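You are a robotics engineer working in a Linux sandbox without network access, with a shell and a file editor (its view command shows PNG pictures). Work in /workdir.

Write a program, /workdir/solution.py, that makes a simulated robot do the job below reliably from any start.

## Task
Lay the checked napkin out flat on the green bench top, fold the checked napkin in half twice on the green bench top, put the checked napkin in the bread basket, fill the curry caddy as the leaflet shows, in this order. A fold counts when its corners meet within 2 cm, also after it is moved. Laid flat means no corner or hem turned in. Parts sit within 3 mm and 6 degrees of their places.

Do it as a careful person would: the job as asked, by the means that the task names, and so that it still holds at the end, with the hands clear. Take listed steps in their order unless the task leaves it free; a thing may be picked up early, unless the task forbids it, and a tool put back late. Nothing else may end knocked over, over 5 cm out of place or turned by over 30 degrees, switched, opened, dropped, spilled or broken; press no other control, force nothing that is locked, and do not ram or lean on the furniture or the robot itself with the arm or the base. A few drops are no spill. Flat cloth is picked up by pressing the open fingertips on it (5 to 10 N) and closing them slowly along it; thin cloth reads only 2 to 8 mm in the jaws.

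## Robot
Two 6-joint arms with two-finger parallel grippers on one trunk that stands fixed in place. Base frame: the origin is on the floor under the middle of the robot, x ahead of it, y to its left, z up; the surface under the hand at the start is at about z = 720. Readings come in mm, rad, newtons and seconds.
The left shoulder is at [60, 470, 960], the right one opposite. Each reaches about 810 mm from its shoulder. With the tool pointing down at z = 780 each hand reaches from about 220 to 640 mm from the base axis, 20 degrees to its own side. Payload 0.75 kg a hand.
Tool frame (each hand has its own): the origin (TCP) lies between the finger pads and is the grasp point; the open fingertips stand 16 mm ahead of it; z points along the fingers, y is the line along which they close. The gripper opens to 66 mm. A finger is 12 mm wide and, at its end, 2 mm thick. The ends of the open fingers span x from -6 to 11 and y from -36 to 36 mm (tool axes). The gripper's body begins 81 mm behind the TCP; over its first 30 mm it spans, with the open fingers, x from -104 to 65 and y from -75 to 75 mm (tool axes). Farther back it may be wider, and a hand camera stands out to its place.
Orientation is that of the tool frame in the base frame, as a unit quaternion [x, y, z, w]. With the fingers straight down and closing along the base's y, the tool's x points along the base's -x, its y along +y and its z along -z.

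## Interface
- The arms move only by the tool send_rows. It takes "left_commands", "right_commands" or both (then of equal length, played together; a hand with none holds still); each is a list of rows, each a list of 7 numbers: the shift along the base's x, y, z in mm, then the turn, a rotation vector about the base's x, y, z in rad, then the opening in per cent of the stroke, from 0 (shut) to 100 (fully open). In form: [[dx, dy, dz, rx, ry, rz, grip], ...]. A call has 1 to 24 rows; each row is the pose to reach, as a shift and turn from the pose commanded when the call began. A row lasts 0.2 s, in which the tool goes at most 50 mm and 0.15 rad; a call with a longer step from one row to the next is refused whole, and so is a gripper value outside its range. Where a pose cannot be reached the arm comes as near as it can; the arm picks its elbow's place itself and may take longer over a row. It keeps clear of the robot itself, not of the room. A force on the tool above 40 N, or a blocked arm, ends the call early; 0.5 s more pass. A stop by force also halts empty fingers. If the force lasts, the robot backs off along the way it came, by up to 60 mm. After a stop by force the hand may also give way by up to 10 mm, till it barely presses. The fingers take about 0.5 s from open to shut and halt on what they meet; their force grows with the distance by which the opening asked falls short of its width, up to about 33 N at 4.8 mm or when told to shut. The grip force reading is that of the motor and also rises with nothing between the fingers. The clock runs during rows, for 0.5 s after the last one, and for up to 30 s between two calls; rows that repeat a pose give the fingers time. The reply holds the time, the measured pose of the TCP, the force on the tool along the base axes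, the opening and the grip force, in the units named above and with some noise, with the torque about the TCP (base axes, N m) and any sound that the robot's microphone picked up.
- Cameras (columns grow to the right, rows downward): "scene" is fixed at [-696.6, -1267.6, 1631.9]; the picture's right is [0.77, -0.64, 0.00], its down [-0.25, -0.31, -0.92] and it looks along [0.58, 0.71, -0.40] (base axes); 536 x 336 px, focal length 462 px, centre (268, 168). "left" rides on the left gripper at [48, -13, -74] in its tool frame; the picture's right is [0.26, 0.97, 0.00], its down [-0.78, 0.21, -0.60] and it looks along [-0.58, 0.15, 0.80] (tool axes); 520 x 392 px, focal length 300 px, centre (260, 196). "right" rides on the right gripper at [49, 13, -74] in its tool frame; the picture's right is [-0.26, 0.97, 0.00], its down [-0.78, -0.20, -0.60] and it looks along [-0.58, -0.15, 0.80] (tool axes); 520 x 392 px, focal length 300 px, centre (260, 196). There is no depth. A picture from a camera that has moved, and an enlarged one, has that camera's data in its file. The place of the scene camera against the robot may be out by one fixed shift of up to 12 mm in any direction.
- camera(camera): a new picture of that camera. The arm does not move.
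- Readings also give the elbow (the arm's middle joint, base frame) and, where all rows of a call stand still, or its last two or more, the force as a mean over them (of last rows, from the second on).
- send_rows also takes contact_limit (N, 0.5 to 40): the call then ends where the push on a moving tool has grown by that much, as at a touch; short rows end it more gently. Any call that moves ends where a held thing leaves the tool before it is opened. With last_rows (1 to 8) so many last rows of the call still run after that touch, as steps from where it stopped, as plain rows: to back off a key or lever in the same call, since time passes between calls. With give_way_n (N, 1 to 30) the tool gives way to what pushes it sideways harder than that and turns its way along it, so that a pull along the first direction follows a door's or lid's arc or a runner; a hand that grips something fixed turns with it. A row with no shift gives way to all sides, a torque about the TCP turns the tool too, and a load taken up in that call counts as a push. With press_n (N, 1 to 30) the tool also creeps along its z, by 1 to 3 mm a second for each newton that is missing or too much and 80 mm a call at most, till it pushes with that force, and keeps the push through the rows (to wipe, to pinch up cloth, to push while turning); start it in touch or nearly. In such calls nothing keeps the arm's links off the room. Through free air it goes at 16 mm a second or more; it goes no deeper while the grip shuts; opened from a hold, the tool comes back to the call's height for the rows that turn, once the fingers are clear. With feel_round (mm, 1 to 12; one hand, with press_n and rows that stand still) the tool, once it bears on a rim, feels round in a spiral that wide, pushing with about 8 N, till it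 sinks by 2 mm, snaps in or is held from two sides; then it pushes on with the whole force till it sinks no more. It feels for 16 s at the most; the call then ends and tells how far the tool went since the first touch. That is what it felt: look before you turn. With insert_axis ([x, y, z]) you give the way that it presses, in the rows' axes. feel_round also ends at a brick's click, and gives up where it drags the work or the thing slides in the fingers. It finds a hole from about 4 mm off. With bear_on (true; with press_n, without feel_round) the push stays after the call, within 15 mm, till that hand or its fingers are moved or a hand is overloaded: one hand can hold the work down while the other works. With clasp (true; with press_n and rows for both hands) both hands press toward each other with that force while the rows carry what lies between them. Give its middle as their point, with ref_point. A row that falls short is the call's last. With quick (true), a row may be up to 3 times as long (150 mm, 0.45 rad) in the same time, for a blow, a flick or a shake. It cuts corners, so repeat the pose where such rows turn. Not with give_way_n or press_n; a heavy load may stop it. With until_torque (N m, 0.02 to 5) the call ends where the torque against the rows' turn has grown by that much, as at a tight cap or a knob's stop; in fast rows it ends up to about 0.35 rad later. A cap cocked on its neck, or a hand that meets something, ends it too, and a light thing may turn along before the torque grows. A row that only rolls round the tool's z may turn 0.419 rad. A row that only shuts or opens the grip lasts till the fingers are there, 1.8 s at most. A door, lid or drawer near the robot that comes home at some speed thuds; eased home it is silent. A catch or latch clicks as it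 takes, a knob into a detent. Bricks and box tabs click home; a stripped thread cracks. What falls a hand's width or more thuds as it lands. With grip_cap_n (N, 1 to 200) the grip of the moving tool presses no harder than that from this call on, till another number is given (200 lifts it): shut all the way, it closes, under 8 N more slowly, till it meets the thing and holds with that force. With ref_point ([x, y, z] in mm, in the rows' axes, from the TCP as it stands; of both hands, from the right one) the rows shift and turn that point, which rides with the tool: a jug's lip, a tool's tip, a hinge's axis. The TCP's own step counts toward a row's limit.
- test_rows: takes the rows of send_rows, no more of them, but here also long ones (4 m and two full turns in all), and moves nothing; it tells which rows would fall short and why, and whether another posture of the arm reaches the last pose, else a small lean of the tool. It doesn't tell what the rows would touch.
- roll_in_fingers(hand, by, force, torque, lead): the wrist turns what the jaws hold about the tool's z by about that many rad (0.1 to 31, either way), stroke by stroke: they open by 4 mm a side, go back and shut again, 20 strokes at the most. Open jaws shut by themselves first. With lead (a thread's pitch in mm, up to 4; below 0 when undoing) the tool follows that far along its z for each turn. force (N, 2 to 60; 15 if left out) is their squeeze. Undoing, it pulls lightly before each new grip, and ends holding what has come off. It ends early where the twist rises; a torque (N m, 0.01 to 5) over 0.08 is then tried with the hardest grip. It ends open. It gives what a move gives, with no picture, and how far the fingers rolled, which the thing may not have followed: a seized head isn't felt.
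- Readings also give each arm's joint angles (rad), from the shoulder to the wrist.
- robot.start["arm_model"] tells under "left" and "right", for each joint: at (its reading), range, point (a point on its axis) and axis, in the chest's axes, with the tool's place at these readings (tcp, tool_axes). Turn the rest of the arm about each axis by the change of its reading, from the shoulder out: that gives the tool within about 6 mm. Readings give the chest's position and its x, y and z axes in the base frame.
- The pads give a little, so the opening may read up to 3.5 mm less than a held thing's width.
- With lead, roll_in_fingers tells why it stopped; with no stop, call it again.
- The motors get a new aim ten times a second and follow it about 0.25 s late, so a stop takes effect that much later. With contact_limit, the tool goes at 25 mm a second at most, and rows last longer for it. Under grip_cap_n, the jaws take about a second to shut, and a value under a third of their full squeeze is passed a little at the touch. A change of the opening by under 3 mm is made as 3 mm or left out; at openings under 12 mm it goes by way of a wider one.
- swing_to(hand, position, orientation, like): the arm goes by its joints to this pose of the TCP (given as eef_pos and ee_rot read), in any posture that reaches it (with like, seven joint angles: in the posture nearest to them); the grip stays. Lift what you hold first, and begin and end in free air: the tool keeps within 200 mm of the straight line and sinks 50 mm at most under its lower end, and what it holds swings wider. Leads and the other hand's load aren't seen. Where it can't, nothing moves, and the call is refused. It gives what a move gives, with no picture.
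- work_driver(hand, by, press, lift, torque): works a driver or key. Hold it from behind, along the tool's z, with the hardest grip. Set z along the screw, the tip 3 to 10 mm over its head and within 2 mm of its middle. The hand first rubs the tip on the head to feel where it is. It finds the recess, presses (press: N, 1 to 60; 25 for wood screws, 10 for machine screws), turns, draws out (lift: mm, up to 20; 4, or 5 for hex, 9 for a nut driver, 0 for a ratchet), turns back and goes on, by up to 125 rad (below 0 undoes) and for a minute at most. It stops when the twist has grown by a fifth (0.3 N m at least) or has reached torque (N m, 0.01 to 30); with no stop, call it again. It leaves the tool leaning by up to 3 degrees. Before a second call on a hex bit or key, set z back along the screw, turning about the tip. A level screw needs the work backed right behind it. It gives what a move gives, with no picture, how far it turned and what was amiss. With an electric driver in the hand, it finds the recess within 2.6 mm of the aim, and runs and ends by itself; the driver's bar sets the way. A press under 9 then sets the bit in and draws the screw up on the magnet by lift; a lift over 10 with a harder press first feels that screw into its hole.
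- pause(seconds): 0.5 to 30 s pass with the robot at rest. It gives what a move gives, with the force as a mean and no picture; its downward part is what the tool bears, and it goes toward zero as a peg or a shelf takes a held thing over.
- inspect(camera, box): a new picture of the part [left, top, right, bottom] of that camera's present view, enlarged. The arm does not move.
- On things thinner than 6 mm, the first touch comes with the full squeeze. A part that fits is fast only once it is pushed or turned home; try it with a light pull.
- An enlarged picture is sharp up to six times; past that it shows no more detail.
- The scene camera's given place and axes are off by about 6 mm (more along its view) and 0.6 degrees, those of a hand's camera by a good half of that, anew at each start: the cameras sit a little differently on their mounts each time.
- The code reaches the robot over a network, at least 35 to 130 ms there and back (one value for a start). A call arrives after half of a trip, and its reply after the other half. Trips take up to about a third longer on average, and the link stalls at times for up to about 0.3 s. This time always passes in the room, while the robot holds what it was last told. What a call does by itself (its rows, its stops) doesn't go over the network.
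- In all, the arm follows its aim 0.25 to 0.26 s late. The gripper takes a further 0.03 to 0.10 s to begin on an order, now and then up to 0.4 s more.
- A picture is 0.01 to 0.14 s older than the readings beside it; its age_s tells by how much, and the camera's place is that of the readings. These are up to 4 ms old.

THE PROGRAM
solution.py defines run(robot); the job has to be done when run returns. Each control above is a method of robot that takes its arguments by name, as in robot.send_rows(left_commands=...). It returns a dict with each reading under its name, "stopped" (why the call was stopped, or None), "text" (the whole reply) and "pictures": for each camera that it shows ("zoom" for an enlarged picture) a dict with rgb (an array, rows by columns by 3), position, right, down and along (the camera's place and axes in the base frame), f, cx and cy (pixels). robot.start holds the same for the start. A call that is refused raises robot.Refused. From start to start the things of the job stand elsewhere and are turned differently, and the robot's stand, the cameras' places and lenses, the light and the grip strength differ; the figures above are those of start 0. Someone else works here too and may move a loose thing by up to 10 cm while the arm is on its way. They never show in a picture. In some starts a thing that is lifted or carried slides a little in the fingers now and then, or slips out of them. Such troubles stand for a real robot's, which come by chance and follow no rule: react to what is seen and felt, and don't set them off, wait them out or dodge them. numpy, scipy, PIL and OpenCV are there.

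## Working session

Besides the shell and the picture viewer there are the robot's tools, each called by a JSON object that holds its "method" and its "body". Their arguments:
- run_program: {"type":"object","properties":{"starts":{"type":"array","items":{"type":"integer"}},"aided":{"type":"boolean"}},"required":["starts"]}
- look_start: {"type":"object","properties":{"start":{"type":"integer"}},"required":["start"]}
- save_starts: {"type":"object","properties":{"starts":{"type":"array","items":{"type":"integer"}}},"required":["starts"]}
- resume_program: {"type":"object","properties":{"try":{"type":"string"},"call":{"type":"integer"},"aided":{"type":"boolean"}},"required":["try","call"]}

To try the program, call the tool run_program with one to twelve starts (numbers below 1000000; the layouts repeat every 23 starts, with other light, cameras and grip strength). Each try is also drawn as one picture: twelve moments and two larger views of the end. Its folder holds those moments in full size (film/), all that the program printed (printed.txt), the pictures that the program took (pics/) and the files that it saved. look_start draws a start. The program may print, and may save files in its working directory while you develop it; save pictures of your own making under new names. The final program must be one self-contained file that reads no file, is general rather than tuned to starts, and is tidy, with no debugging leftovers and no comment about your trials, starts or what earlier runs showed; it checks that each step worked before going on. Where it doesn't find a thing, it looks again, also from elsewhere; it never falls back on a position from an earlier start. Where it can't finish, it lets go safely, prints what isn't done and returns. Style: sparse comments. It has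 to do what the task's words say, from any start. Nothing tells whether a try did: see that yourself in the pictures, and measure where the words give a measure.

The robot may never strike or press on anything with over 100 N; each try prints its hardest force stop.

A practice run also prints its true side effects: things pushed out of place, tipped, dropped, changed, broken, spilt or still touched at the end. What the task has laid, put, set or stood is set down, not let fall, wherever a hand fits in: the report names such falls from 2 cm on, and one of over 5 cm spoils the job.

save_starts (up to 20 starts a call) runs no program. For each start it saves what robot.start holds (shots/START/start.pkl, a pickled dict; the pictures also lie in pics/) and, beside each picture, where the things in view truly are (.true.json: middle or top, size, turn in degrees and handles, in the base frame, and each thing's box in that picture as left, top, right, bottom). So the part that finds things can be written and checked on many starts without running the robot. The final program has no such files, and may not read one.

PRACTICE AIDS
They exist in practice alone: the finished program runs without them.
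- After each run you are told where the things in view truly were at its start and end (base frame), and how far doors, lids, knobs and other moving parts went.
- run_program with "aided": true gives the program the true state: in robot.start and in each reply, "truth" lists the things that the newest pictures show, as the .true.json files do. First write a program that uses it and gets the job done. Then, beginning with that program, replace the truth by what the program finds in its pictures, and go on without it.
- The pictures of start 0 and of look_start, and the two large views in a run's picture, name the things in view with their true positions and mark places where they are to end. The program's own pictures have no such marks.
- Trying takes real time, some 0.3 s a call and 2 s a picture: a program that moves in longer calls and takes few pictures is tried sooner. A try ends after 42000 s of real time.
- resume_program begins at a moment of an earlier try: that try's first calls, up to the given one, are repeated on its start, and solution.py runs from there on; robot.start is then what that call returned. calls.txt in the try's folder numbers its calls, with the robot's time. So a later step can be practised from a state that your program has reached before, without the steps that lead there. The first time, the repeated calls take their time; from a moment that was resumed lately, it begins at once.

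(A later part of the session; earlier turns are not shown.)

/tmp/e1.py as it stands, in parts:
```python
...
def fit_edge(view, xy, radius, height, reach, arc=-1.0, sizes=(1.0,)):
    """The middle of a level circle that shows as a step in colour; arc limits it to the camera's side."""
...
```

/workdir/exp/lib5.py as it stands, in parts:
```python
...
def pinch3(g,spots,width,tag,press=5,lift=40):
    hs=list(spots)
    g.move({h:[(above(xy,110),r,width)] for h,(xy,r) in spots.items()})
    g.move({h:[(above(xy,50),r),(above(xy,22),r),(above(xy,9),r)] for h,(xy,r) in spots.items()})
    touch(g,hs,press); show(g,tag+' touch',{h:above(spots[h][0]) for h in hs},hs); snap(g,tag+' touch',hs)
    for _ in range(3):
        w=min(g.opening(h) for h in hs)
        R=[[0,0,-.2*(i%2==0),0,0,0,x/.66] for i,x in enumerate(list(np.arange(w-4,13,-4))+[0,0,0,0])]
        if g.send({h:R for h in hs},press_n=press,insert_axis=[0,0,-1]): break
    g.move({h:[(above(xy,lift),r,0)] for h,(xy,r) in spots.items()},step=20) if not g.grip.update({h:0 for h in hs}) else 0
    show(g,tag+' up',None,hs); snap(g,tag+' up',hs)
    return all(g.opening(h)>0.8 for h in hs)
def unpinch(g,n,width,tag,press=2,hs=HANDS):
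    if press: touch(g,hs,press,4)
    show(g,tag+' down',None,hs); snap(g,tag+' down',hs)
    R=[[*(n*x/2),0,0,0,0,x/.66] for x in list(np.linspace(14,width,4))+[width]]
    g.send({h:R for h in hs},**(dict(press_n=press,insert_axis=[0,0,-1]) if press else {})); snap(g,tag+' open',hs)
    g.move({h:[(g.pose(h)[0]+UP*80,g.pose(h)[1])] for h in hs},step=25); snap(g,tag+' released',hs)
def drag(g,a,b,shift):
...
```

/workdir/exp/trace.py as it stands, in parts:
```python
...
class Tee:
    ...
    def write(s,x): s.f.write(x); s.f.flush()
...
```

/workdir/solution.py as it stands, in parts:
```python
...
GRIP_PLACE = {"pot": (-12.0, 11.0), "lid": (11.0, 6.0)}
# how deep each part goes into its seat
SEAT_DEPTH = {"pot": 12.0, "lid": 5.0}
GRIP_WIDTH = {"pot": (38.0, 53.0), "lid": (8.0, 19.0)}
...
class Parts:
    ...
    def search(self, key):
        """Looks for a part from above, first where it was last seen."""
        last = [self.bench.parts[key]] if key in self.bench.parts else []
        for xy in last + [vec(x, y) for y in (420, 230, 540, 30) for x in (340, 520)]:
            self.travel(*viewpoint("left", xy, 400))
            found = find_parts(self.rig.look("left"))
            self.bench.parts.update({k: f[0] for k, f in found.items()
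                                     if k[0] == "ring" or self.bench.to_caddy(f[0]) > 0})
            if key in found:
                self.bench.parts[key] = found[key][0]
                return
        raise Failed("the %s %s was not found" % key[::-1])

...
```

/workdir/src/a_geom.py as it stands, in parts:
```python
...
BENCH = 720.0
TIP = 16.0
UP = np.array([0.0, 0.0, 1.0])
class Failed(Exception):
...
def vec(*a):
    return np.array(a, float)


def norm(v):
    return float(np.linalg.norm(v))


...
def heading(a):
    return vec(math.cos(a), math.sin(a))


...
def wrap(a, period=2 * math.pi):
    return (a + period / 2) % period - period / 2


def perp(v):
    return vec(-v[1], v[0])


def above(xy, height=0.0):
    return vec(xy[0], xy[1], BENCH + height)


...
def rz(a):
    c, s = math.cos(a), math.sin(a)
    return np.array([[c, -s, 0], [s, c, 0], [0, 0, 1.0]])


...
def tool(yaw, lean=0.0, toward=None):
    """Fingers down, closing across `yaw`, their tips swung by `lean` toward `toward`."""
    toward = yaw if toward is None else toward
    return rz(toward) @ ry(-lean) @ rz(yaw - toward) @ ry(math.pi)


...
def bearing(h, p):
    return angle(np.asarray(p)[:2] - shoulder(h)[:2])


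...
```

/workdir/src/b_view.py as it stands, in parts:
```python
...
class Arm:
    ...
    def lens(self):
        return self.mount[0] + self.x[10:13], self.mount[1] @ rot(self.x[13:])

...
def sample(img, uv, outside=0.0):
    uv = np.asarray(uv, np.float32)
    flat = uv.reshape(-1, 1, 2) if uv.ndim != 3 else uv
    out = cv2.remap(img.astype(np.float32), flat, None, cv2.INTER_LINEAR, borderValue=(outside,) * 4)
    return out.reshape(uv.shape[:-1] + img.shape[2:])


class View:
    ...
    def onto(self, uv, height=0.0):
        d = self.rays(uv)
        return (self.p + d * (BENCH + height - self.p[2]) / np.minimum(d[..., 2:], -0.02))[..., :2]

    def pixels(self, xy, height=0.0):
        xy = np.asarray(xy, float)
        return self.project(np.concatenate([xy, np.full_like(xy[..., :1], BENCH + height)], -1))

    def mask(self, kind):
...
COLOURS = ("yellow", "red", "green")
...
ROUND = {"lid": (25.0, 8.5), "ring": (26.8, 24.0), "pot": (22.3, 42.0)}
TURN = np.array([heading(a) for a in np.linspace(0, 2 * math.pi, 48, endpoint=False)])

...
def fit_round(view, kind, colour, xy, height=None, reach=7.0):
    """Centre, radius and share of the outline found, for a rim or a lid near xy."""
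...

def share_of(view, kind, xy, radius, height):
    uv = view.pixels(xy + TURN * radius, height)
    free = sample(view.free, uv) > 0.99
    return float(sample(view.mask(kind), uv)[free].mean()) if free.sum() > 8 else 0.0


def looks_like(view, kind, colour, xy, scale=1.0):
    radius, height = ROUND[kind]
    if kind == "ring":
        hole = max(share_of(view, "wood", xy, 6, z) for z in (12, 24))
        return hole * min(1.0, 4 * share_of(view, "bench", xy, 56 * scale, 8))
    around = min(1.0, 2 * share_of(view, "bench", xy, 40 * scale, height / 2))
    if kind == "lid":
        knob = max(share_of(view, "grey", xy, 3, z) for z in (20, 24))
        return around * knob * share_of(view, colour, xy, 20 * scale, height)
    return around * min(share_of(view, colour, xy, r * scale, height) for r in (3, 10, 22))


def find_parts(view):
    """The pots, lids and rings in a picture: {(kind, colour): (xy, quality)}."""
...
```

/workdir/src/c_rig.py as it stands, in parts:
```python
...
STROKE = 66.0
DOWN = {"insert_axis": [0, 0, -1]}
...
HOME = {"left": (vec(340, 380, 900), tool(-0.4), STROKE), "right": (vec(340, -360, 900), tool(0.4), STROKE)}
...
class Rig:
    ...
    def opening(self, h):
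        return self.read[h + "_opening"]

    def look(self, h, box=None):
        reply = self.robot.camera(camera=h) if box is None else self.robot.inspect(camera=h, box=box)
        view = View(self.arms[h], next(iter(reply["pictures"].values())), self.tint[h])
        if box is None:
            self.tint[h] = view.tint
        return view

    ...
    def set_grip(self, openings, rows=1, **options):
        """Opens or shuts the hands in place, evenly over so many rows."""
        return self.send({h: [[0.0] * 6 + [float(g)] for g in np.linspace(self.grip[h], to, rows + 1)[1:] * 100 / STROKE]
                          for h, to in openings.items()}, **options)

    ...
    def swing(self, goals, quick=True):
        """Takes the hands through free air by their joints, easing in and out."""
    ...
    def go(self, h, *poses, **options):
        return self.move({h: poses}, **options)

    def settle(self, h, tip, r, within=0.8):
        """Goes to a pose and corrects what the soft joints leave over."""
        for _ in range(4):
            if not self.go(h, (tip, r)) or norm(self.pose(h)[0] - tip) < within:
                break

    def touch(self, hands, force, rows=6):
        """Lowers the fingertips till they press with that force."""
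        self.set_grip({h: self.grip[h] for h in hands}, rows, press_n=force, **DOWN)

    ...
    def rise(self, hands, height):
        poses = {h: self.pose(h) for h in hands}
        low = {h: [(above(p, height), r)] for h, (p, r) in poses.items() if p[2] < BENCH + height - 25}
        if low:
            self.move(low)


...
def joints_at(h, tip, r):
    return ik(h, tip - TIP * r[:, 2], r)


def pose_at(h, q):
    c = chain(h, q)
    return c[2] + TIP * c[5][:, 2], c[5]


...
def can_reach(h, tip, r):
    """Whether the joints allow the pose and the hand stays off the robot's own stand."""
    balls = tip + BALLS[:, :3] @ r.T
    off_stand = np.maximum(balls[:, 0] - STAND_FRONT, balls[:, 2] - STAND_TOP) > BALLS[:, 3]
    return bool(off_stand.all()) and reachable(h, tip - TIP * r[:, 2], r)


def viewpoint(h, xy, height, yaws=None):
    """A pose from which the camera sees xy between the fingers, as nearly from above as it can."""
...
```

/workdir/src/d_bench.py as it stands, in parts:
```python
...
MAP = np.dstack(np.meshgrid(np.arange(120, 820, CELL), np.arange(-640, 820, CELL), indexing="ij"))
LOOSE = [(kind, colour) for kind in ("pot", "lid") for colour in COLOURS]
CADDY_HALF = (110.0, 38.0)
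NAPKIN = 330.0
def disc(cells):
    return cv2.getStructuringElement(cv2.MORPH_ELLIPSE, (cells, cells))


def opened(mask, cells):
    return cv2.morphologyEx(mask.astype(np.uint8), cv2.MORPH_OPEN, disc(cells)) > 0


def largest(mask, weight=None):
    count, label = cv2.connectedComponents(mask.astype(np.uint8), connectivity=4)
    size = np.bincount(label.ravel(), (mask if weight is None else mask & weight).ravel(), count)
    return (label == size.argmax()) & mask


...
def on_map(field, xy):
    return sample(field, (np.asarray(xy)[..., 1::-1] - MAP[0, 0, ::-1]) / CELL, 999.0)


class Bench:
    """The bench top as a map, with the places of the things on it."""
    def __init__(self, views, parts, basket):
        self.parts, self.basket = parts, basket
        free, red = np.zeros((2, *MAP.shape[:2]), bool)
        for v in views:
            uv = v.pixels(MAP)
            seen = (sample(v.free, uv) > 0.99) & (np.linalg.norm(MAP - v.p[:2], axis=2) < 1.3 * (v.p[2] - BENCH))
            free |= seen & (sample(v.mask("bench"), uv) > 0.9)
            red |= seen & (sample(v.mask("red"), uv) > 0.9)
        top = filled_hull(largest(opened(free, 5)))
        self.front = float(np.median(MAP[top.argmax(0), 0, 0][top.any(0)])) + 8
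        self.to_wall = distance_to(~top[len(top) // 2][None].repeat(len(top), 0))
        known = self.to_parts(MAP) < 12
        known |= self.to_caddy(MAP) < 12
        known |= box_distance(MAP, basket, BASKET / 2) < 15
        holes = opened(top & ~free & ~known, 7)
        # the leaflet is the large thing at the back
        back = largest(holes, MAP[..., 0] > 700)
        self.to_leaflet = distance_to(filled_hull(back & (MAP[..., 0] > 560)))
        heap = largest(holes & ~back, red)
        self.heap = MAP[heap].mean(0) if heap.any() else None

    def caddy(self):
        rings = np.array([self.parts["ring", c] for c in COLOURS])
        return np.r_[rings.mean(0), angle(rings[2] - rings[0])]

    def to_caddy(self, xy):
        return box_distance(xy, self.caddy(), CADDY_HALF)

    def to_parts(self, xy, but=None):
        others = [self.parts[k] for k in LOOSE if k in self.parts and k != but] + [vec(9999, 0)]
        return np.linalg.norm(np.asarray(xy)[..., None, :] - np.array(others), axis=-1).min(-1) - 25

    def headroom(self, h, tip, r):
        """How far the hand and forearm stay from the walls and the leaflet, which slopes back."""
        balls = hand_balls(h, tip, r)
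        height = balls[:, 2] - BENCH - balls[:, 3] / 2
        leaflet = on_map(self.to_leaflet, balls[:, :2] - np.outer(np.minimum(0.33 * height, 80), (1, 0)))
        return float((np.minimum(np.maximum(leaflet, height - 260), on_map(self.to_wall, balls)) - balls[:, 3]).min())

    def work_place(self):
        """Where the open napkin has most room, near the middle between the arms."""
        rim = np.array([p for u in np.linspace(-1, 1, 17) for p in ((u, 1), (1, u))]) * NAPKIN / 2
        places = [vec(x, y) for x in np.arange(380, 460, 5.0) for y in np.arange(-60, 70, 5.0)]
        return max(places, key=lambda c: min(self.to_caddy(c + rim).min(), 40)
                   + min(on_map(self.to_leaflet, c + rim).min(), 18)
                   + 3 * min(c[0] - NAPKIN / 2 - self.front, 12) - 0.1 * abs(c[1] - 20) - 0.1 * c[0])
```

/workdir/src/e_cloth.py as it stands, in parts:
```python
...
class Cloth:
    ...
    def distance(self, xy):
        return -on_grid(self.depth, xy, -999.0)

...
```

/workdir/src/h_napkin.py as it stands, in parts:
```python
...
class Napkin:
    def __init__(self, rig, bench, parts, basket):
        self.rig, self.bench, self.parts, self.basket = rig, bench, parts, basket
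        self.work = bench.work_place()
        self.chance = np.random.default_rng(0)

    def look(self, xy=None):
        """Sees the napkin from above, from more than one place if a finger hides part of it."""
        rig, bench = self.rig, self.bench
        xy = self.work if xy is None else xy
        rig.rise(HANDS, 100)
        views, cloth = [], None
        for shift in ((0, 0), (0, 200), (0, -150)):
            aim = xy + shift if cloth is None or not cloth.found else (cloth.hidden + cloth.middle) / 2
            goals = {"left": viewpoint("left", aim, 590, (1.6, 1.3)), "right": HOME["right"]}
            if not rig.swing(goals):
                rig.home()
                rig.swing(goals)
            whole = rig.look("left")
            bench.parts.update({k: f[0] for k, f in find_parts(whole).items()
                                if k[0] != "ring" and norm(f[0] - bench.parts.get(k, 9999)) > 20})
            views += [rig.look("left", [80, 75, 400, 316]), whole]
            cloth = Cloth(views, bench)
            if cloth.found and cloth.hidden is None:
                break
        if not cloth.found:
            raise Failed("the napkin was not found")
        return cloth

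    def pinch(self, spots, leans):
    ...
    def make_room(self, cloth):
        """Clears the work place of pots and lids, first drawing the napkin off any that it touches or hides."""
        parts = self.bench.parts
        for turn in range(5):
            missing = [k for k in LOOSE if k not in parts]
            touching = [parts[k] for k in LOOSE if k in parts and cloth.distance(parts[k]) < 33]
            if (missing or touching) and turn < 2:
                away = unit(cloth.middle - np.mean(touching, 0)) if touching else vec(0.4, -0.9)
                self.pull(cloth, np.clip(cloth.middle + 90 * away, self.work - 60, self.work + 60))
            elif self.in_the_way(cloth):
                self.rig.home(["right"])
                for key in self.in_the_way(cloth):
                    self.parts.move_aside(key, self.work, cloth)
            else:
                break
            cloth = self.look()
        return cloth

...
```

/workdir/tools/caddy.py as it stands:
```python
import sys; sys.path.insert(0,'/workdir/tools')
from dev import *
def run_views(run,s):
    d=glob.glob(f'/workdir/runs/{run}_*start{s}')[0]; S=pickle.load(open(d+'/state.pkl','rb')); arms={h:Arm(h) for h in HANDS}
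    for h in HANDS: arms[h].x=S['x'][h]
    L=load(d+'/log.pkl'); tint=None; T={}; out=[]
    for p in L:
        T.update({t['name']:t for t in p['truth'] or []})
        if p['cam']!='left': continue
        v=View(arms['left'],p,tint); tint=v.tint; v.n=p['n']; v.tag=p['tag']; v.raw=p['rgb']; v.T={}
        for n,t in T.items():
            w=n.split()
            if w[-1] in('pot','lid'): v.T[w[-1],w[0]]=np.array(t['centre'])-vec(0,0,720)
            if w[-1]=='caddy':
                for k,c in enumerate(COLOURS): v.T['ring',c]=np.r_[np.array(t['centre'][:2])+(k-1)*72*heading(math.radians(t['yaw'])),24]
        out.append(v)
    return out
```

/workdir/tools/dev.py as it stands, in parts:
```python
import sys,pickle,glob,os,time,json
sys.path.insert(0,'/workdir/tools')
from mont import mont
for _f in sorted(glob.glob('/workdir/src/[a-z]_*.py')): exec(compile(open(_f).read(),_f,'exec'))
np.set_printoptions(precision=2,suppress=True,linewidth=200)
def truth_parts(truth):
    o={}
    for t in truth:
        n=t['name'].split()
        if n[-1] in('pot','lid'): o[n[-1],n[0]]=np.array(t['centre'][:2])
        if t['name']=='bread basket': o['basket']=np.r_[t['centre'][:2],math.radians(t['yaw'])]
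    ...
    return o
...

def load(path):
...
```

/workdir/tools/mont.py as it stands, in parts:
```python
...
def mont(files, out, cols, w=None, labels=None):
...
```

```bash
cd /workdir && grep -E "spot|in_hand|!|TRUE|vs truth" runs/018_start9/log.txt | sed -n 1,14p | cut -c1-170;  grep -A12 "spot #2[01][0-9].*lid red" runs/018_start7/log.txt | grep -E "spot|vs" | head -10 | cut -c1-150; grep -B8 "TRUE hover ('lid', 'yellow')" runs/018_start9/log.txt | head -9 | cut -c1-150; python3 - <<'E'
import sys; sys.path.insert(0,'/workdir/tools')
from caddy import *
ims=[];lab=[]
for s,sel in ((9,(0,1,6,7)),(7,(14,15))):
    V=[v for v in run_views('018',s) if v.tag in('seat.put','hover')]
    print([(i,v.n,v.tag) for i,v in enumerate(V)][:18])
    for i in sel: ims.append(V[i].raw[...,::-1].copy()); lab.append(f'{s} {V[i].n} {V[i].tag}')
mont(ims,'/workdir/view/a.png',3,520,lab)
E
```

```text
   spot #22-23 t=28 ((pot yellow) [580.8 272.7 762. ]) -> [581.5 272.7 762.1]
      vs truth [ 4.5  3.7 21.1]
   spot #24-25 t=30 ((pot yellow) [581.5 272.7 762.1]) -> None
   spot #29-30 t=36 ((pot yellow) [576.9 360.2 762. ]) -> [574.5 361.1 762.5]
      vs truth [ 3.5  4.1 21.5]
   spot #31-32 t=37 ((pot yellow) [574.5 361.1 762.5]) -> [574.5 360.9 762. ]
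      vs truth [ 3.5  3.9 21. ]
    spot #38-38 t=44 ((pot yellow) [533.  448.9 882.6] _) -> [534.  448.5 882. ]
      vs truth [ 3.   2.5 21. ]
   in_hand #38-38 t=44 ((pot yellow) [ -1.5   0.  -23.3] _) -> [ -2.3  -0.3 -22.6]
   spot #38-38 t=44 ((ring yellow) [490.9 452.8 744. ] _) -> None
     TRUE hover ('pot', 'yellow') off [3. 1.] tool [-2.9  1.1] z 49.0 want tip z 31.5
   ! call 46 t=67.4 seat.put ['the left tool went since the first touch: [-7.3, -1.7, -4.3]']
     TRUE down ('pot', 'yellow') off [1. 0.] tool [-1.  0.] z 41.0 want tip z 31.5
   spot #211-212 t=272 ((lid red) [249.1 466.5 728.5]) -> [248.9 466.1 728.7]
      vs truth [ 5.9 -2.9 -3.3]
   spot #213-214 t=274 ((lid red) [248.9 466.1 728.7]) -> [248.5 465.8 728.9]
      vs truth [ 5.5 -3.2 -3.1]
    spot #220-220 t=282 ((lid red) [587.6 256.6 845.2] _) -> [587.9 258.1 845.4]
      vs truth [  2.9  -4.9 -11.6]
   spot #220-220 t=282 ((pot red) [574.7 263.1 774. ] _) -> [571.1 263.1 769.7]
      vs truth [ 1.1 -2.9 16.7]
   spot #244-245 t=365 ((lid yellow) [385.9 169.2 725.5]) -> [385.6 169.3 725.7]
      vs truth [ 6.6  3.3 -6.3]
  pick #241-249 t=369 ((lid yellow) None) -> (0 [ 0.7 -0.   4. ])
    spot #251-251 t=372 ((lid yellow) [511.4 430.1 852.8] _) -> [511.2 429.4 853. ]
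      vs truth [ 5.2  2.4 -6. ]
   in_hand #251-251 t=372 ((lid yellow) [ 0.7 -0.   4. ] _) -> [ 0.5 -0.7  3.8]
   spot #251-251 t=372 ((pot yellow) [479.  452.1 774. ] _) -> [478.8 450.  776.8]
      vs truth [-3.2  3.  16.8]
     TRUE hover ('lid', 'yellow') off [-7.  2.] tool [ 7.2 -1.2] z 75.0 want tip z 64.6
[(0, 38, 'seat.put'), (1, 44, 'hover'), (2, 61, 'seat.put'), (3, 67, 'hover'), (4, 83, 'seat.put'), (5, 89, 'hover'), (6, 106, 'seat.put'), (7, 112, 'hover'), (8, 130, 'seat.put'), (9, 136, 'hover'), (10, 153, 'seat.put'), (11, 159, 'hover'), (12, 176, 'seat.put'), (13, 182, 'hover'), (14, 199, 'seat.put'), (15, 205, 'hover'), (16, 222, 'seat.put'), (17, 227, 'hover')]
[(0, 39, 'seat.put'), (1, 45, 'hover'), (2, 63, 'seat.put'), (3, 69, 'hover'), (4, 86, 'seat.put'), (5, 92, 'hover'), (6, 123, 'seat.put'), (7, 129, 'hover'), (8, 149, 'seat.put'), (9, 155, 'hover'), (10, 175, 'seat.put'), (11, 181, 'hover'), (12, 199, 'seat.put'), (13, 205, 'hover'), (14, 220, 'seat.put'), (15, 226, 'hover'), (16, 242, 'seat.put'), (17, 248, 'hover')]
```

View /workdir/view/a.png

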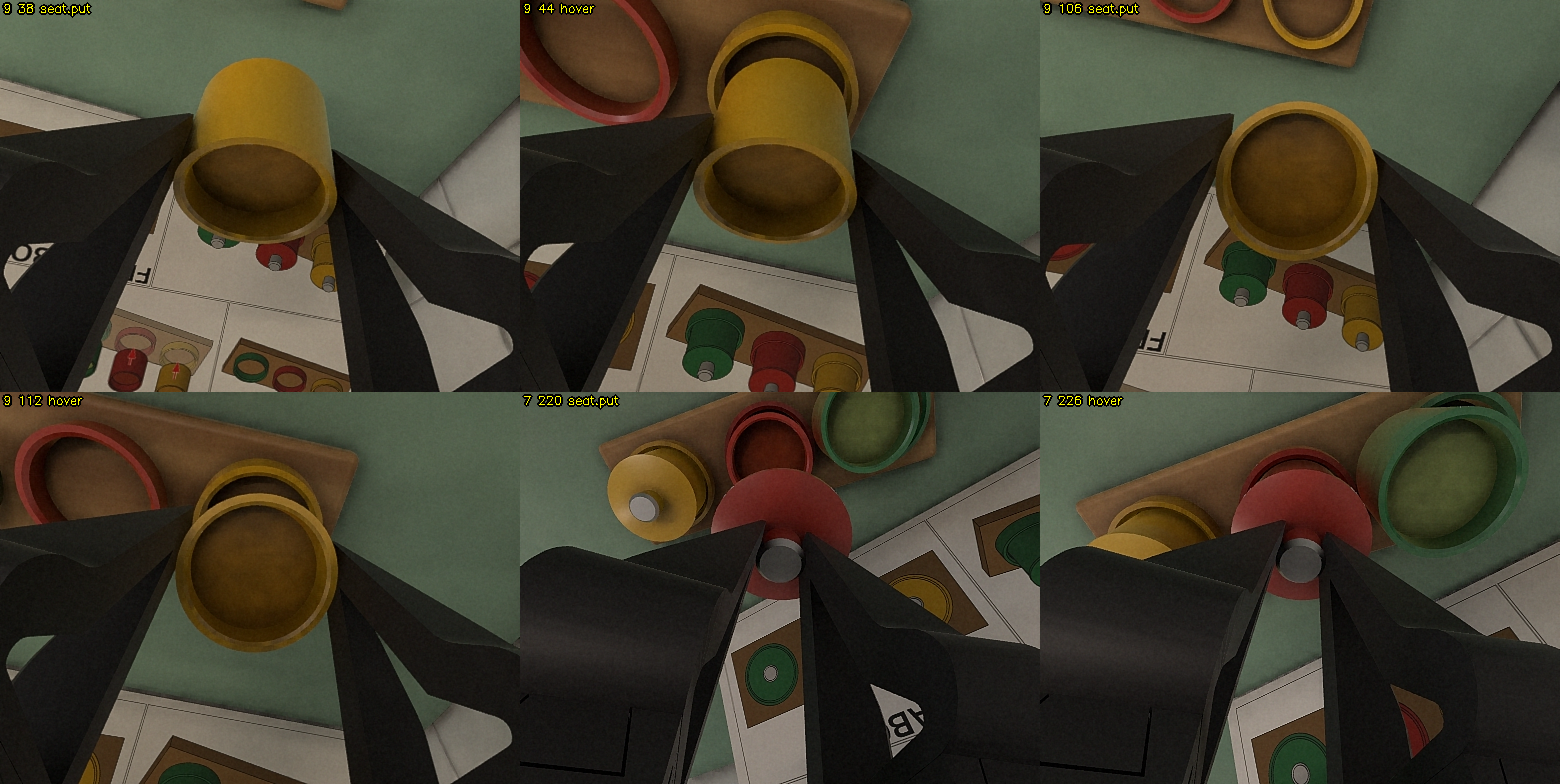

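```bash
cd /workdir && cat > src/f_parts.py <<'E'


# ---------------------------------------------------------------- pots and lids

# how far the fingertips reach down past the measured circle
GRIP_DEPTH = {"pot": 23.0, "lid": -5.0}
GRIP_WIDTH = {"pot": (38.0, 53.0), "lid": (8.0, 19.0)}
# height of the measured circle in the caddy, and how deep the part goes into its seat
SEATED = {"ring": 24.0, "pot": 54.0, "lid": 56.5}
SEAT_DEPTH = {"pot": 12.0, "lid": 6.0}
KNOB_RADIUS, KNOB_HEIGHT = 8.0, 13.5
PART_LEANS = (0, 0.12, -0.12, 0.24, -0.24, 0.36, -0.36, 0.48)


class Parts:
    """Finds, lifts and sets down pots and lids with the left hand."""

    def __init__(self, rig, bench):
        self.rig, self.bench = rig, bench

    def clear(self, tip, r):
        return can_reach("left", tip, r) and self.bench.headroom("left", tip, r) > 6

    def travel(self, tip, r, opening, quick=True):
        rig = self.rig
        rig.rise(["left"], 125)
        a, b = joints_at("left", *rig.pose("left")), joints_at("left", tip, r)
        direct = all(self.clear(*pose_at("left", a + (b - a) * t)) for t in (0.25, 0.5, 0.75))
        if not (direct and rig.swing({"left": (tip, r, opening)}, quick)):
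            rig.swing({"left": (*HOME["left"][:2], opening)}, quick)
            rig.swing({"left": (tip, r, opening)}, quick)

    def attitude(self, xy, key, leans=PART_LEANS):
        """The turn of the hand with most room at xy, as (room, yaw, lean)."""
        bench, options = self.bench, []
        toward = bearing("left", xy)
        for lean in leans:
            for yaw in toward + np.arange(-2.4, 2.41, 0.2):
                r = tool(yaw, lean)
                if not (self.clear(above(xy, 12), r) and can_reach("left", above(xy, 125), r)):
                    continue
                fingers = xy + np.outer([-48, -36, 36, 48], perp(heading(yaw)))
                room = min(bench.to_parts(fingers, key).min() - 8, bench.headroom("left", above(xy, 12), r) - 4, 18)
                if bench.to_caddy(xy) > 0:
                    room = min(room, bench.to_caddy(fingers).min() - 4)
                if bench.cloth:
                    room = min(room, np.maximum(bench.cloth.distance(fingers), -10).min() + 4)
                options.append((room - 12 * abs(lean) - 2.5 * abs(yaw - toward), yaw, lean))
            if options and max(options)[0] > 12:
                break
        return max(options, default=None)

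    def in_caddy(self, key):
        return self.bench.to_caddy(self.bench.parts[key]) < 0

    def spot(self, key, near, view, on_pot=False):
        """The middle of a part's circle in space, with its distance taken from its size."""
        radius, height = ROUND[key[0]][0], near[2] - BENCH
        fit = fit_round(view, *key, near[:2], height, reach=10.0)
        if fit is not None and on_pot:
            fit = fit_edge(view, fit[0], radius, height, 6, 0.09)
        if fit is None or fit[2] < 0.4 or abs(fit[1] / radius - 1) > 0.14:
            return None
        return view.p + (above(fit[0], height) - view.p) * radius / fit[1]

    def search(self, key):
        """Looks for a part from above, first where it was last seen."""
        bench = self.bench
        last = [bench.parts[key]] if key in bench.parts else []
        for xy in last + [vec(x, y) for y in (420, 230, 540, 30) for x in (340, 520)]:
            self.travel(*viewpoint("left", xy, 400), STROKE)
            view = self.rig.look("left")
            if key in bench.note(view):
                return
        raise Failed("the %s %s was not found" % key[::-1])

    def find_caddy(self):
        self.travel(*viewpoint("left", self.bench.caddy()[:2], 430), STROKE)
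        self.bench.note_caddy(self.rig.look("left"))

    def holds(self, kind):
        return GRIP_WIDTH[kind][0] < self.rig.opening("left") < GRIP_WIDTH[kind][1]

    def pick(self, key, leans=PART_LEANS):
        """Takes a part up. Returns the hand's lean and where the part's circle lies from the fingertips."""
        rig, kind, lost = self.rig, key[0], key not in self.bench.parts
        for _ in range(7):
            if lost:
                self.search(key)
            raised = self.in_caddy(key)
            at = above(self.bench.parts[key], SEATED[kind] + 3 if raised else ROUND[kind][1])
            best = self.attitude(at[:2], key, leans) or self.attitude(at[:2], key)
            if best is None:
                raise Failed("the %s %s is out of reach" % key[::-1])
            r = tool(*best[1:])
            self.travel(at - (135 + BENCH - at[2]) * r[:, 2], r, STROKE)
            at = self.spot(key, at, rig.look("left"), raised and kind == "lid")
            if at is not None:
                rig.go("left", (at - (30 if kind == "pot" else 42) * r[:, 2], r), step=35)
                at = self.spot(key, at, rig.look("left"), raised and kind == "lid")
            lost = at is None
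            if lost:
                continue
            self.bench.parts[key] = at[:2]
            # the pads meet the part 8 mm behind the fingertips
            tip = at - (GRIP_DEPTH[kind] - 8) * UP + 8 * r[:, 2]
            rig.go("left", (tip - 26 * r[:, 2], r, STROKE if kind == "pot" else 36))
            if rig.settle("left", tip, r, 2.0):
                rig.set_grip({"left": 0}, grip_cap_n=30)
            tip, r = rig.pose("left")
            if self.holds(kind):
                rig.go("left", (tip + 25 * UP, r), (above(tip, 125), r), step=30)
                if self.holds(kind):
                    return best[2], (at - tip) @ r * vec(1, 0, 1)
            rig.set_grip({"left": STROKE})
        raise Failed("the %s %s could not be lifted" % key[::-1])

    def set_down(self, key, tip, r, depth=0.0):
        """Lowers the held part to its place, feels for its seat if it stays on the rim, and lets go."""
        rig, kind = self.rig, key[0]
        rig.glide("left", tip + (depth + 4) * UP, r, (30, 15, 7, 2.5, 0) if depth else (25, 0))
        rig.touch(["left"], 3, 7 if depth else 4)
        if kind == "pot" and depth and rig.pose("left")[0][2] > tip[2] + 6:
            rig.set_grip({"left": 0}, 2, press_n=5, feel_round=4, **DOWN)
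        rig.set_grip({"left": 62 if kind == "pot" else 34}, 2)
        tip, r = rig.pose("left")
        rig.go("left", (tip - 30 * r[:, 2], r), (tip - 70 * r[:, 2], r, STROKE), step=30)

    def parking(self, key, lean):
        """A free place for a part, out of the napkin's way, and the hand's turn there."""
        bench = self.bench
        places = MAP[::3, ::3].reshape(-1, 2)
        places = places[(places[:, 1] > bench.work[1] + NAPKIN / 2 + 85) & (places[:, 0] > max(bench.front + 45, 265))]
        room = np.min([bench.to_parts(places, key) - 25, bench.to_caddy(places) - 20,
                       on_map(bench.to_wall, places) - 60, on_map(bench.to_leaflet, places) - 70], 0)
        if bench.cloth:
            room = np.minimum(room, bench.cloth.distance(places) - 30)
        for i in np.argsort(0.03 * np.linalg.norm(places - bench.parts[key], axis=1) - np.minimum(room, 35))[:120]:
            best = room[i] > 8 and self.attitude(places[i], key, (0,)) and self.attitude(places[i], key, (lean,))
            if best:
                return places[i], tool(*best[1:])
        raise Failed("there is no room to put the %s %s aside" % key[::-1])

    def park(self, key, lean, offset):
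        xy, r = self.parking(key, lean)
        tip = above(xy, ROUND[key[0]][1]) - r @ offset
        self.travel(above(tip, 125), r, 0, quick=False)
        if not self.holds(key[0]):
            self.search(key)
            return False
        self.set_down(key, tip, r)
        self.bench.parts[key] = xy
        return True

    def move_aside(self, key):
        if not any(self.park(key, *self.pick(key)) for _ in range(4)):
            raise Failed("the %s %s could not be put aside" % key[::-1])

    def sighting(self, target, yaw, lean):
        """A pose from which the target shows just beyond the held part."""
        shift, turn = self.rig.arms["left"].lens()
        for more, height in itertools.product((0, 0.1, 0.2, 0.3, -0.1), (135, 160)):
            r = tool(yaw, lean + more)
            ray, to_tip = r @ turn @ vec(0, -0.56, 1), TIP * r[:, 2] - r @ shift
            tip = target + to_tip - ray * (target[2] + to_tip[2] - BENCH - height) / ray[2]
            if self.clear(tip, r):
                return tip, r
        return None

    def aim(self, key, under, lean, offset):
        """Looks at the seat and at the part in the fingers. Returns the part's goal and the hand's turn and tip there."""
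        rig = self.rig
        target = above(self.bench.parts[under], SEATED[under[0]])
        best = self.attitude(target[:2], key, (lean,))
        pose = best and self.sighting(target, *best[1:])
        if not pose:
            return None
        self.travel(*pose, 0, quick=False)
        view, (tip, r) = rig.look("left"), rig.pose("left")
        seen, target = self.spot(key, tip + r @ offset, view), self.spot(under, target, view)
        if target is None:
            return None
        offset = offset if seen is None else (seen - tip) @ r
        goal, r = target + (SEATED[key[0]] - SEATED[under[0]]) * UP, tool(*best[1:])
        return goal, r, goal - r @ offset

    def sits(self, key, goal):
        view = self.rig.look("left")
        seen = self.spot(key, goal, view, key[0] == "lid")
        if seen is None:
            self.search(key)
            return False
        self.bench.parts[key] = seen[:2]
        if key[0] == "pot":
            return norm((seen - goal)[:2]) < 3.5 and seen[2] - goal[2] < 9
        knob = fit_edge(view, seen[:2], KNOB_RADIUS, seen[2] - BENCH + KNOB_HEIGHT, 4, 0.09)[0]
        return norm((seen - goal)[:2]) < 4.5 and norm(knob - seen[:2]) < 1.6

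    def seat(self, key):
        """Puts a pot in its ring or a lid on its pot. One that does not sit is first stood on the bench again."""
        under = ("ring" if key[0] == "pot" else "pot", key[1])
        for _ in range(7):
            leans = [a for a in PART_LEANS if self.attitude(self.bench.parts[under], key, (a,))]
            held = self.pick(key, leans)
            plan = None if self.in_caddy(key) else self.aim(key, under, *held)
            if not self.holds(key[0]):
                self.search(key)
            elif plan is None:
                self.park(key, *held)
                self.find_caddy()
            else:
                self.set_down(key, plan[2], plan[1], SEAT_DEPTH[key[0]])
                self.bench.parts[key] = plan[0][:2]
                if self.sits(key, plan[0]):
                    return
        raise Failed("the %s %s does not sit in its place" % key[::-1])

    def fill_caddy(self):
        for key in LOOSE:
            self.seat(key)
E
python3 - <<'E'
def sub(path,old,new,n=1):
    s=open(path).read(); assert old in s,(path,old); open(path,'w').write(s.replace(old,new) if n==0 else s.replace(old,new,n))
P='/workdir/src/'
s=open(P+'f_parts.py').read().replace('viewpoint("left", xy, 400), STROKE)','viewpoint("left", xy, 400))').replace('430), STROKE)','430))')
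s=s.replace('''            view = self.rig.look("left")
            if key in bench.note(view):''','''            if key in bench.note(self.rig.look("left")):''')
s=s.replace("# height of the measured circle in the caddy, and how deep the part goes into its seat\nSEATED = {\"ring\": 24.0, \"pot\": 54.0, \"lid\": 56.5}\n","# how deep each part goes into its seat\n")
open(P+'f_parts.py','w').write(s)
sub(P+'b_view.py','TURN = np.array(','SEATED = {"ring": 24.0, "pot": 54.0, "lid": 56.5}\nTURN = np.array(')
sub(P+'b_view.py','def share_of(','''def fit_edge(view, xy, radius, height, reach, play):
    """Centre, radius and clearness of a level circle that shows as a step in colour, near xy."""
    log = np.log(view.rgb + 8)
    half = max(0.35, 1.1 * norm(above(xy, height) - view.p) / view.f)
    best = np.r_[xy, radius]
    for step, span, spread in ((0.5, reach, play * radius), (0.15, 0.6, 0.3)):
        steps = np.arange(-span, span + 0.01, step)
        grid = best + np.array(list(itertools.product(steps, steps, np.linspace(-spread, spread, 11))))
        inner, outer = [view.pixels(grid[:, None, :2] + TURN * (grid[:, 2, None, None] + d), height) for d in (-half, half)]
        free = (sample(view.free, inner) > 0.99) & (sample(view.free, outer) > 0.99)
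        jump = np.minimum(np.linalg.norm(sample(log, inner) - sample(log, outer), axis=2), 0.6)
        score = (np.sqrt(jump) * free).sum(1) / (free.sum(1) + 3)
        best = grid[score.argmax()]
    return best[:2], best[2], score.max()


def share_of(''')
sub(P+'b_view.py','''    around = min(1.0, 2 * share_of(view, "bench", xy, 40 * scale, height / 2))''','''    around = min(1.0, 2 * max(share_of(view, "bench", xy, r * scale, height / 2) for r in (40, 56)))''')
sub(P+'c_rig.py','''        for _ in range(4):
            if not self.go(h, (tip, r)) or norm(self.pose(h)[0] - tip) < within:
                break
''','''        for _ in range(3):
            if not self.go(h, (tip, r)):
                return False
            if norm(self.pose(h)[0] - tip) < within:
                break
        return True

    def glide(self, h, tip, r, heights):
        """Comes down to a pose at a slant, in ever shorter steps, so that no joint has to turn back."""
        slant = rz(bearing(h, tip)) @ vec(-0.35, 0.3, 1)
        for height in heights:
            self.go(h, (tip + height * slant, r))
''')
sub(P+'c_rig.py','def settle(self, h, tip, r, within=0.8)','def settle(self, h, tip, r, within)')
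sub(P+'d_bench.py','''        heap = largest(holes & ~back, red)
        self.heap = MAP[heap].mean(0) if heap.any() else None
''','''        self.work = self.work_place()
        self.cloth = None

    def note(self, view):
        """Takes over the places of the pots and lids in a picture, and tells which they are."""
        found = {}
        for key, (xy, *_) in find_parts(view).items():
            raised = view.onto(view.pixels(xy, ROUND[key[0]][1]), SEATED[key[0]])
            if key in LOOSE and on_map(self.to_leaflet, xy) > 0:
                found[key] = raised if self.to_caddy(raised) < -8 else xy
        self.parts.update(found)
        return found

    def note_caddy(self, view):
        """Follows the caddy, with what stands in it, to where the picture shows its board."""
        last = self.caddy()
        wood = opened(sample(view.mask("wood"), view.pixels(MAP, 12)) > 0.5, 2) & (self.to_leaflet > 5)
        board = largest(cv2.dilate(wood.astype(np.uint8), disc(5)) > 0, wood & (self.to_caddy(MAP) < 110)) & wood
        if board.sum() < 150:
            raise Failed("the caddy was not found")
        centre, size, turn = cv2.minAreaRect(MAP[board].astype(np.float32))
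        if abs(max(size) - 2 * CADDY_HALF[0]) < 20 and abs(min(size) - 2 * CADDY_HALF[1]) < 15:
            turn = wrap(math.radians(turn + 90 * (size[1] > size[0])) - last[2], math.pi)
            self.parts.update({k: centre + rz(turn)[:2, :2] @ (xy - last[:2])
                               for k, xy in self.parts.items() if self.to_caddy(xy) < 0})
''')
sub(P+'d_bench.py','''        free, red = np.zeros((2, *MAP.shape[:2]), bool)''','''        free = np.zeros(MAP.shape[:2], bool)''')
sub(P+'d_bench.py','''            red |= seen & (sample(v.mask("red"), uv) > 0.9)\n''','')
sub(P+'h_napkin.py','self.work = bench.work_place()','self.work = bench.work')
sub(P+'h_napkin.py','''            bench.parts.update({k: f[0] for k, f in find_parts(whole).items()
                                if k[0] != "ring" and norm(f[0] - bench.parts.get(k, 9999)) > 20})
''','''            bench.note(whole)
''')
sub(P+'h_napkin.py','''            raise Failed("the napkin was not found")
        return cloth''','''            raise Failed("the napkin was not found")
        bench.cloth = cloth
        return cloth''')
sub(P+'h_napkin.py','self.parts.move_aside(key, self.work, cloth)','self.parts.move_aside(key)')
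E
cat > /tmp/e3.py <<'E'
import sys,re; sys.path.insert(0,'/workdir/tools')
from caddy import *
for s in (1,2,7,10,4,9):
    V=run_views('018',s); S=pickle.load(open(f'/workdir/runs/018_start{s}/state.pkl','rb')); b=Bench.__new__(Bench); b.__dict__=S['bench']; P=Parts(None,b)
    for l in open(f'/workdir/runs/018_start{s}/log.txt'):
        m=re.match(r'  spot #\d+-(\d+) t=\d+ \(\((lid|pot) (\w+)\) \[([^\]]*)\]',l)
        if not m: continue
        v=[v for v in V if v.n==int(m[1])][0]; key=m[2],m[3]; g=np.array(m[4].split(),float)-vec(0,0,1.5*(m[2]=='lid'))
        seen=P.spot(key,g,v,key[0]=='lid')
        if seen is None: print(s,v.n,key,v.T[key][2],None); continue
        k=fit_edge(v,seen[:2],KNOB_RADIUS,seen[2]-720+KNOB_HEIGHT,4,.09) if key[0]=='lid' else None
        ok=v.T[key][2]==(60 if key[0]=='lid' else 33)
        print(s,v.n,*key,'OK ' if ok else 'bad',v.T[key][2],(seen-g).round(1),'' if k is None else 'knob %.1f r%.1f'%(norm(k[0]-seen[:2]),k[1]))
    for v in V:
        if v.tag in('end',) or v.tag.endswith('search') and v.n%7==0:
            keep=dict(b.parts); f=b.note(v); b.note_caddy(v); print('   note',v.n,v.tag,{k[0][0]+k[1][0]:int(norm(x-v.T[k][:2])) for k,x in f.items()},'ring',[int(norm(b.parts['ring',c]-v.T['ring',c][:2])) for c in COLOURS]); b.parts=keep
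E
python3 /tmp/e3.py
```

```text
1 43 pot yellow OK  33.0 [-0.8 -1.2 -3.2] 
1 66 pot red OK  33.0 [ 0.9  0.2 -4.2] 
1 88 pot green OK  33.0 [-0.1 -0.3 -0.6] 
1 111 lid yellow OK  60.0 [-0.8  0.8 -3.9] knob 0.3 r8.1
1 190 lid red bad 63.0 [-2.5 -3.9  7.7] knob 3.7 r8.1
1 211 lid red OK  60.0 [ 0.8  0.8 -4.4] knob 0.1 r8.1
1 233 lid green OK  60.0 [-0.2  0.8 -3.9] knob 0.2 r8.3
   note 133 pick.search {'pr': 3, 'lr': 2, 'lg': 2} ring [4, 2, 4]
   note 147 pick.search {'pr': 2, 'lg': 2, 'pg': 2} ring [4, 4, 4]
   note 245 pick.search {} ring [5, 3, 5]
   note 259 pick.search {'lr': 2} ring [2, 3, 2]
   note 287 pick.search {'ly': 1, 'lr': 2, 'lg': 1} ring [4, 4, 4]
   note 299 end {} ring [2, 3, 2]
2 43 pot yellow OK  33.0 [-0.9 -2.2 -3.2] 
2 66 pot yellow OK  33.0 [-0.5 -0.3 -2.7] 
2 88 pot red bad 38.0 [-9.  -1.7  3.9] 
2 111 pot red bad 42.0 [-6.4 -1.1  3.1] 
2 133 pot red bad 41.0 [-0.8 -0.5 -3.3] 
2 155 pot green OK  33.0 [-1.1 -0.4 -2.5] 
2 177 lid yellow OK  60.0 [-0.9  1.  -5.2] knob 0.6 r8.0
2 199 lid red bad 15.0 [-7.5 -4.9 16.4] knob 4.1 r7.0
2 246 lid red bad 65.0 [8.9 6.6 2.3] knob 2.6 r7.9
2 270 lid red bad 65.0 [8.8 3.7 1.5] knob 2.9 r7.9
2 296 lid red bad 64.0 [10.1 -6.1  2.3] knob 4.2 r7.9
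2 319 lid green bad 66.0 [0.9 1.8 5.4] knob 0.5 r8.1
   note 322 end {} ring [3, 4, 4]
7 51 pot yellow OK  33.0 [-0.1 -1.9 -2. ] 
7 75 pot red OK  33.0 [-0.2 -1.6  0.3] 
7 98 pot green OK  33.0 [-2.5  0.6 -0.6] 
7 135 pot green bad 38.0 [-1.7  7.2  8.1] 
7 161 pot green bad 40.0 [-2.   7.1 -1.1] 
7 187 pot green bad 45.0 [-6.6  5.  -1.9] 
7 210 lid yellow OK  60.0 [-1.1  0.8 -3.5] knob 0.2 r8.1
7 231 lid red OK  60.0 [ 3.3 -2.1  2. ] knob 0.6 r8.1
7 253 lid red bad 63.0 [ 0.6 -2.6  3.9] knob 2.6 r8.0
7 276 lid red bad 63.0 [ 2.7 -0.9  4.7] knob 3.2 r8.1
7 300 lid red bad 63.0 [ 4.4 -0.7  4.6] knob 2.9 r7.4
7 323 lid green bad 66.0 [ 9.2 11.7  3. ] knob 2.5 r7.9
7 348 lid green OK  60.0 [-2.6 -5.9  6.8] knob 0.3 r8.1
7 372 lid green OK  60.0 [ 1.3  0.3 -4.5] knob 0.1 r8.0
   note 375 end {} ring [8, 9, 10]
10 52 pot yellow OK  33.0 [-0.3  0.2 -3.5] 
10 74 pot red OK  33.0 [-0.  -0.2 -3.7] 
10 97 pot green OK  33.0 [ 2.3 -1.6 -0.2] 
10 120 pot green OK  33.0 [0.  0.3 0.8] 
10 144 lid yellow bad 64.0 [4.9 1.3 2.4] knob 3.2 r7.4
10 202 lid red OK  60.0 [ 0.5  1.2 -4.2] knob 0.5 r8.2
10 223 lid green bad 63.0 [ -3.    2.4 -16.4] knob 6.4 r7.4
   note 28 pick.search {'py': 7, 'ly': 5, 'pr': 7, 'lg': 8} ring [8, 7, 7]
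   note 154 pick.search {'ly': 6, 'pr': 7, 'lr': 6, 'lg': 8, 'pg': 6} ring [7, 7, 7]
   note 168 pick.search {'pr': 6, 'lr': 6, 'pg': 6} ring [7, 5, 2]
   note 175 pick.search {'ly': 7, 'pr': 7, 'lg': 9, 'pg': 25} ring [8, 8, 7]
   note 231 seat.search {'lr': 8} ring [4, 4, 3]
   note 238 seat.search {'ly': 5, 'lr': 8} ring [8, 8, 7]
   note 246 end {} ring [6, 4, 4]
4 43 pot yellow bad 40.0 [-5.6  2.6  3.4] 
4 66 pot yellow bad 39.0 [-2.6  5.6  6.8] 
4 100 pot yellow bad 45.0 [-2.6 11.8 -3.3] 
4 196 pot red OK  33.0 [-3.1  0.9 -3.3] 
4 219 pot red bad 45.0 [ 6.  -0.7 13.7] 
4 242 pot red bad 45.0 [11.4  1.3 -5. ] 
4 263 pot red bad 45.0 [ 1.9  2.3 13.9] 
4 287 pot green OK  33.0 [-0.6  1.8 -0.5] 
4 309 lid yellow bad 28.0 [ -4.3   3.8 -10.8] knob 0.9 r7.0
4 342 lid yellow bad 27.0 [-12.5   4.4 -11.7] knob 1.9 r7.0
4 387 lid red bad 66.0 [ 1.7 -0.3  5.7] knob 0.3 r8.0
4 410 lid green OK  60.0 [ 0.2 -0.1 -3.3] knob 0.3 r8.0
   note 420 pick.search {'ly': 11, 'lr': 2} ring [1, 13, 5]
   note 434 pick.search {'pr': 21, 'lg': 3} ring [1, 13, 5]
   note 456 end {} ring [1, 13, 5]
9 50 pot yellow bad 38.0 [-6.3  0.2  5.2] 
9 73 pot yellow bad 40.0 [-5.9  1.1  1.6] 
9 95 pot yellow bad 40.0 [-7.2  0.8  4. ] 
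9 118 pot yellow bad 40.0 [-8.6 -0.1  2.9] 
9 142 pot red OK  33.0 [-0.9 -0.2 -3.3] 
9 165 pot green bad 38.0 [-6.   5.2  7. ] 
9 188 pot green bad 39.0 [-8.6  0.6  6.8] 
9 211 pot green bad 45.0 [ 3.4 -5.4 11.5] 
9 233 ('pot', 'green') 41.0 None
9 263 lid yellow OK  60.0 [ 7.  -0.6 -4. ] knob 0.2 r8.1
9 286 lid yellow bad 66.0 [ -3.4   0.1 -10.6] knob 5.8 r7.0
9 382 lid red bad 66.0 [ 2.4 -9.4  0.8] knob 2.1 r7.9
9 404 lid red bad 66.0 [2.1 6.3 4.9] knob 0.1 r8.0
9 426 lid red bad 13.0 [ -9.9  15.5 -17.5] knob 4.4 r8.5
9 470 lid green bad 66.0 [-4.9 -0.5  3.2] knob 0.1 r8.2
9 495 lid green bad 66.0 [-1.4  1.9  3.8] knob 0.5 r7.9
   note 28 pick.search {'py': 6, 'ly': 8} ring [12, 11, 13]
   note 238 seat.search {'ly': 7, 'pr': 6, 'lr': 7, 'lg': 5} ring [13, 14, 18]
   note 343 pick.search {'py': 5, 'pr': 6, 'lr': 7, 'lg': 5} ring [23, 20, 21]Traceback (most recent call last):
  File "/tmp/e3.py", line 16, in <module>
    keep=dict(b.parts); f=b.note(v); b.note_caddy(v); print('   note',v.n,v.tag,{k[0][0]+k[1][0]:int(norm(x-v.T[k][:2])) for k,x in f.items()},'ring',[int(norm(b.parts['ring',c]-v.T['ring',c][:2])) for c in COLOURS]); b.parts=keep
                                     ~~~~~~~~~~~~^^^
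  File "/workdir/src/d_bench.py", line 80, in note_caddy
    raise Failed("the caddy was not found")
dev.Failed: the caddy was not found
```

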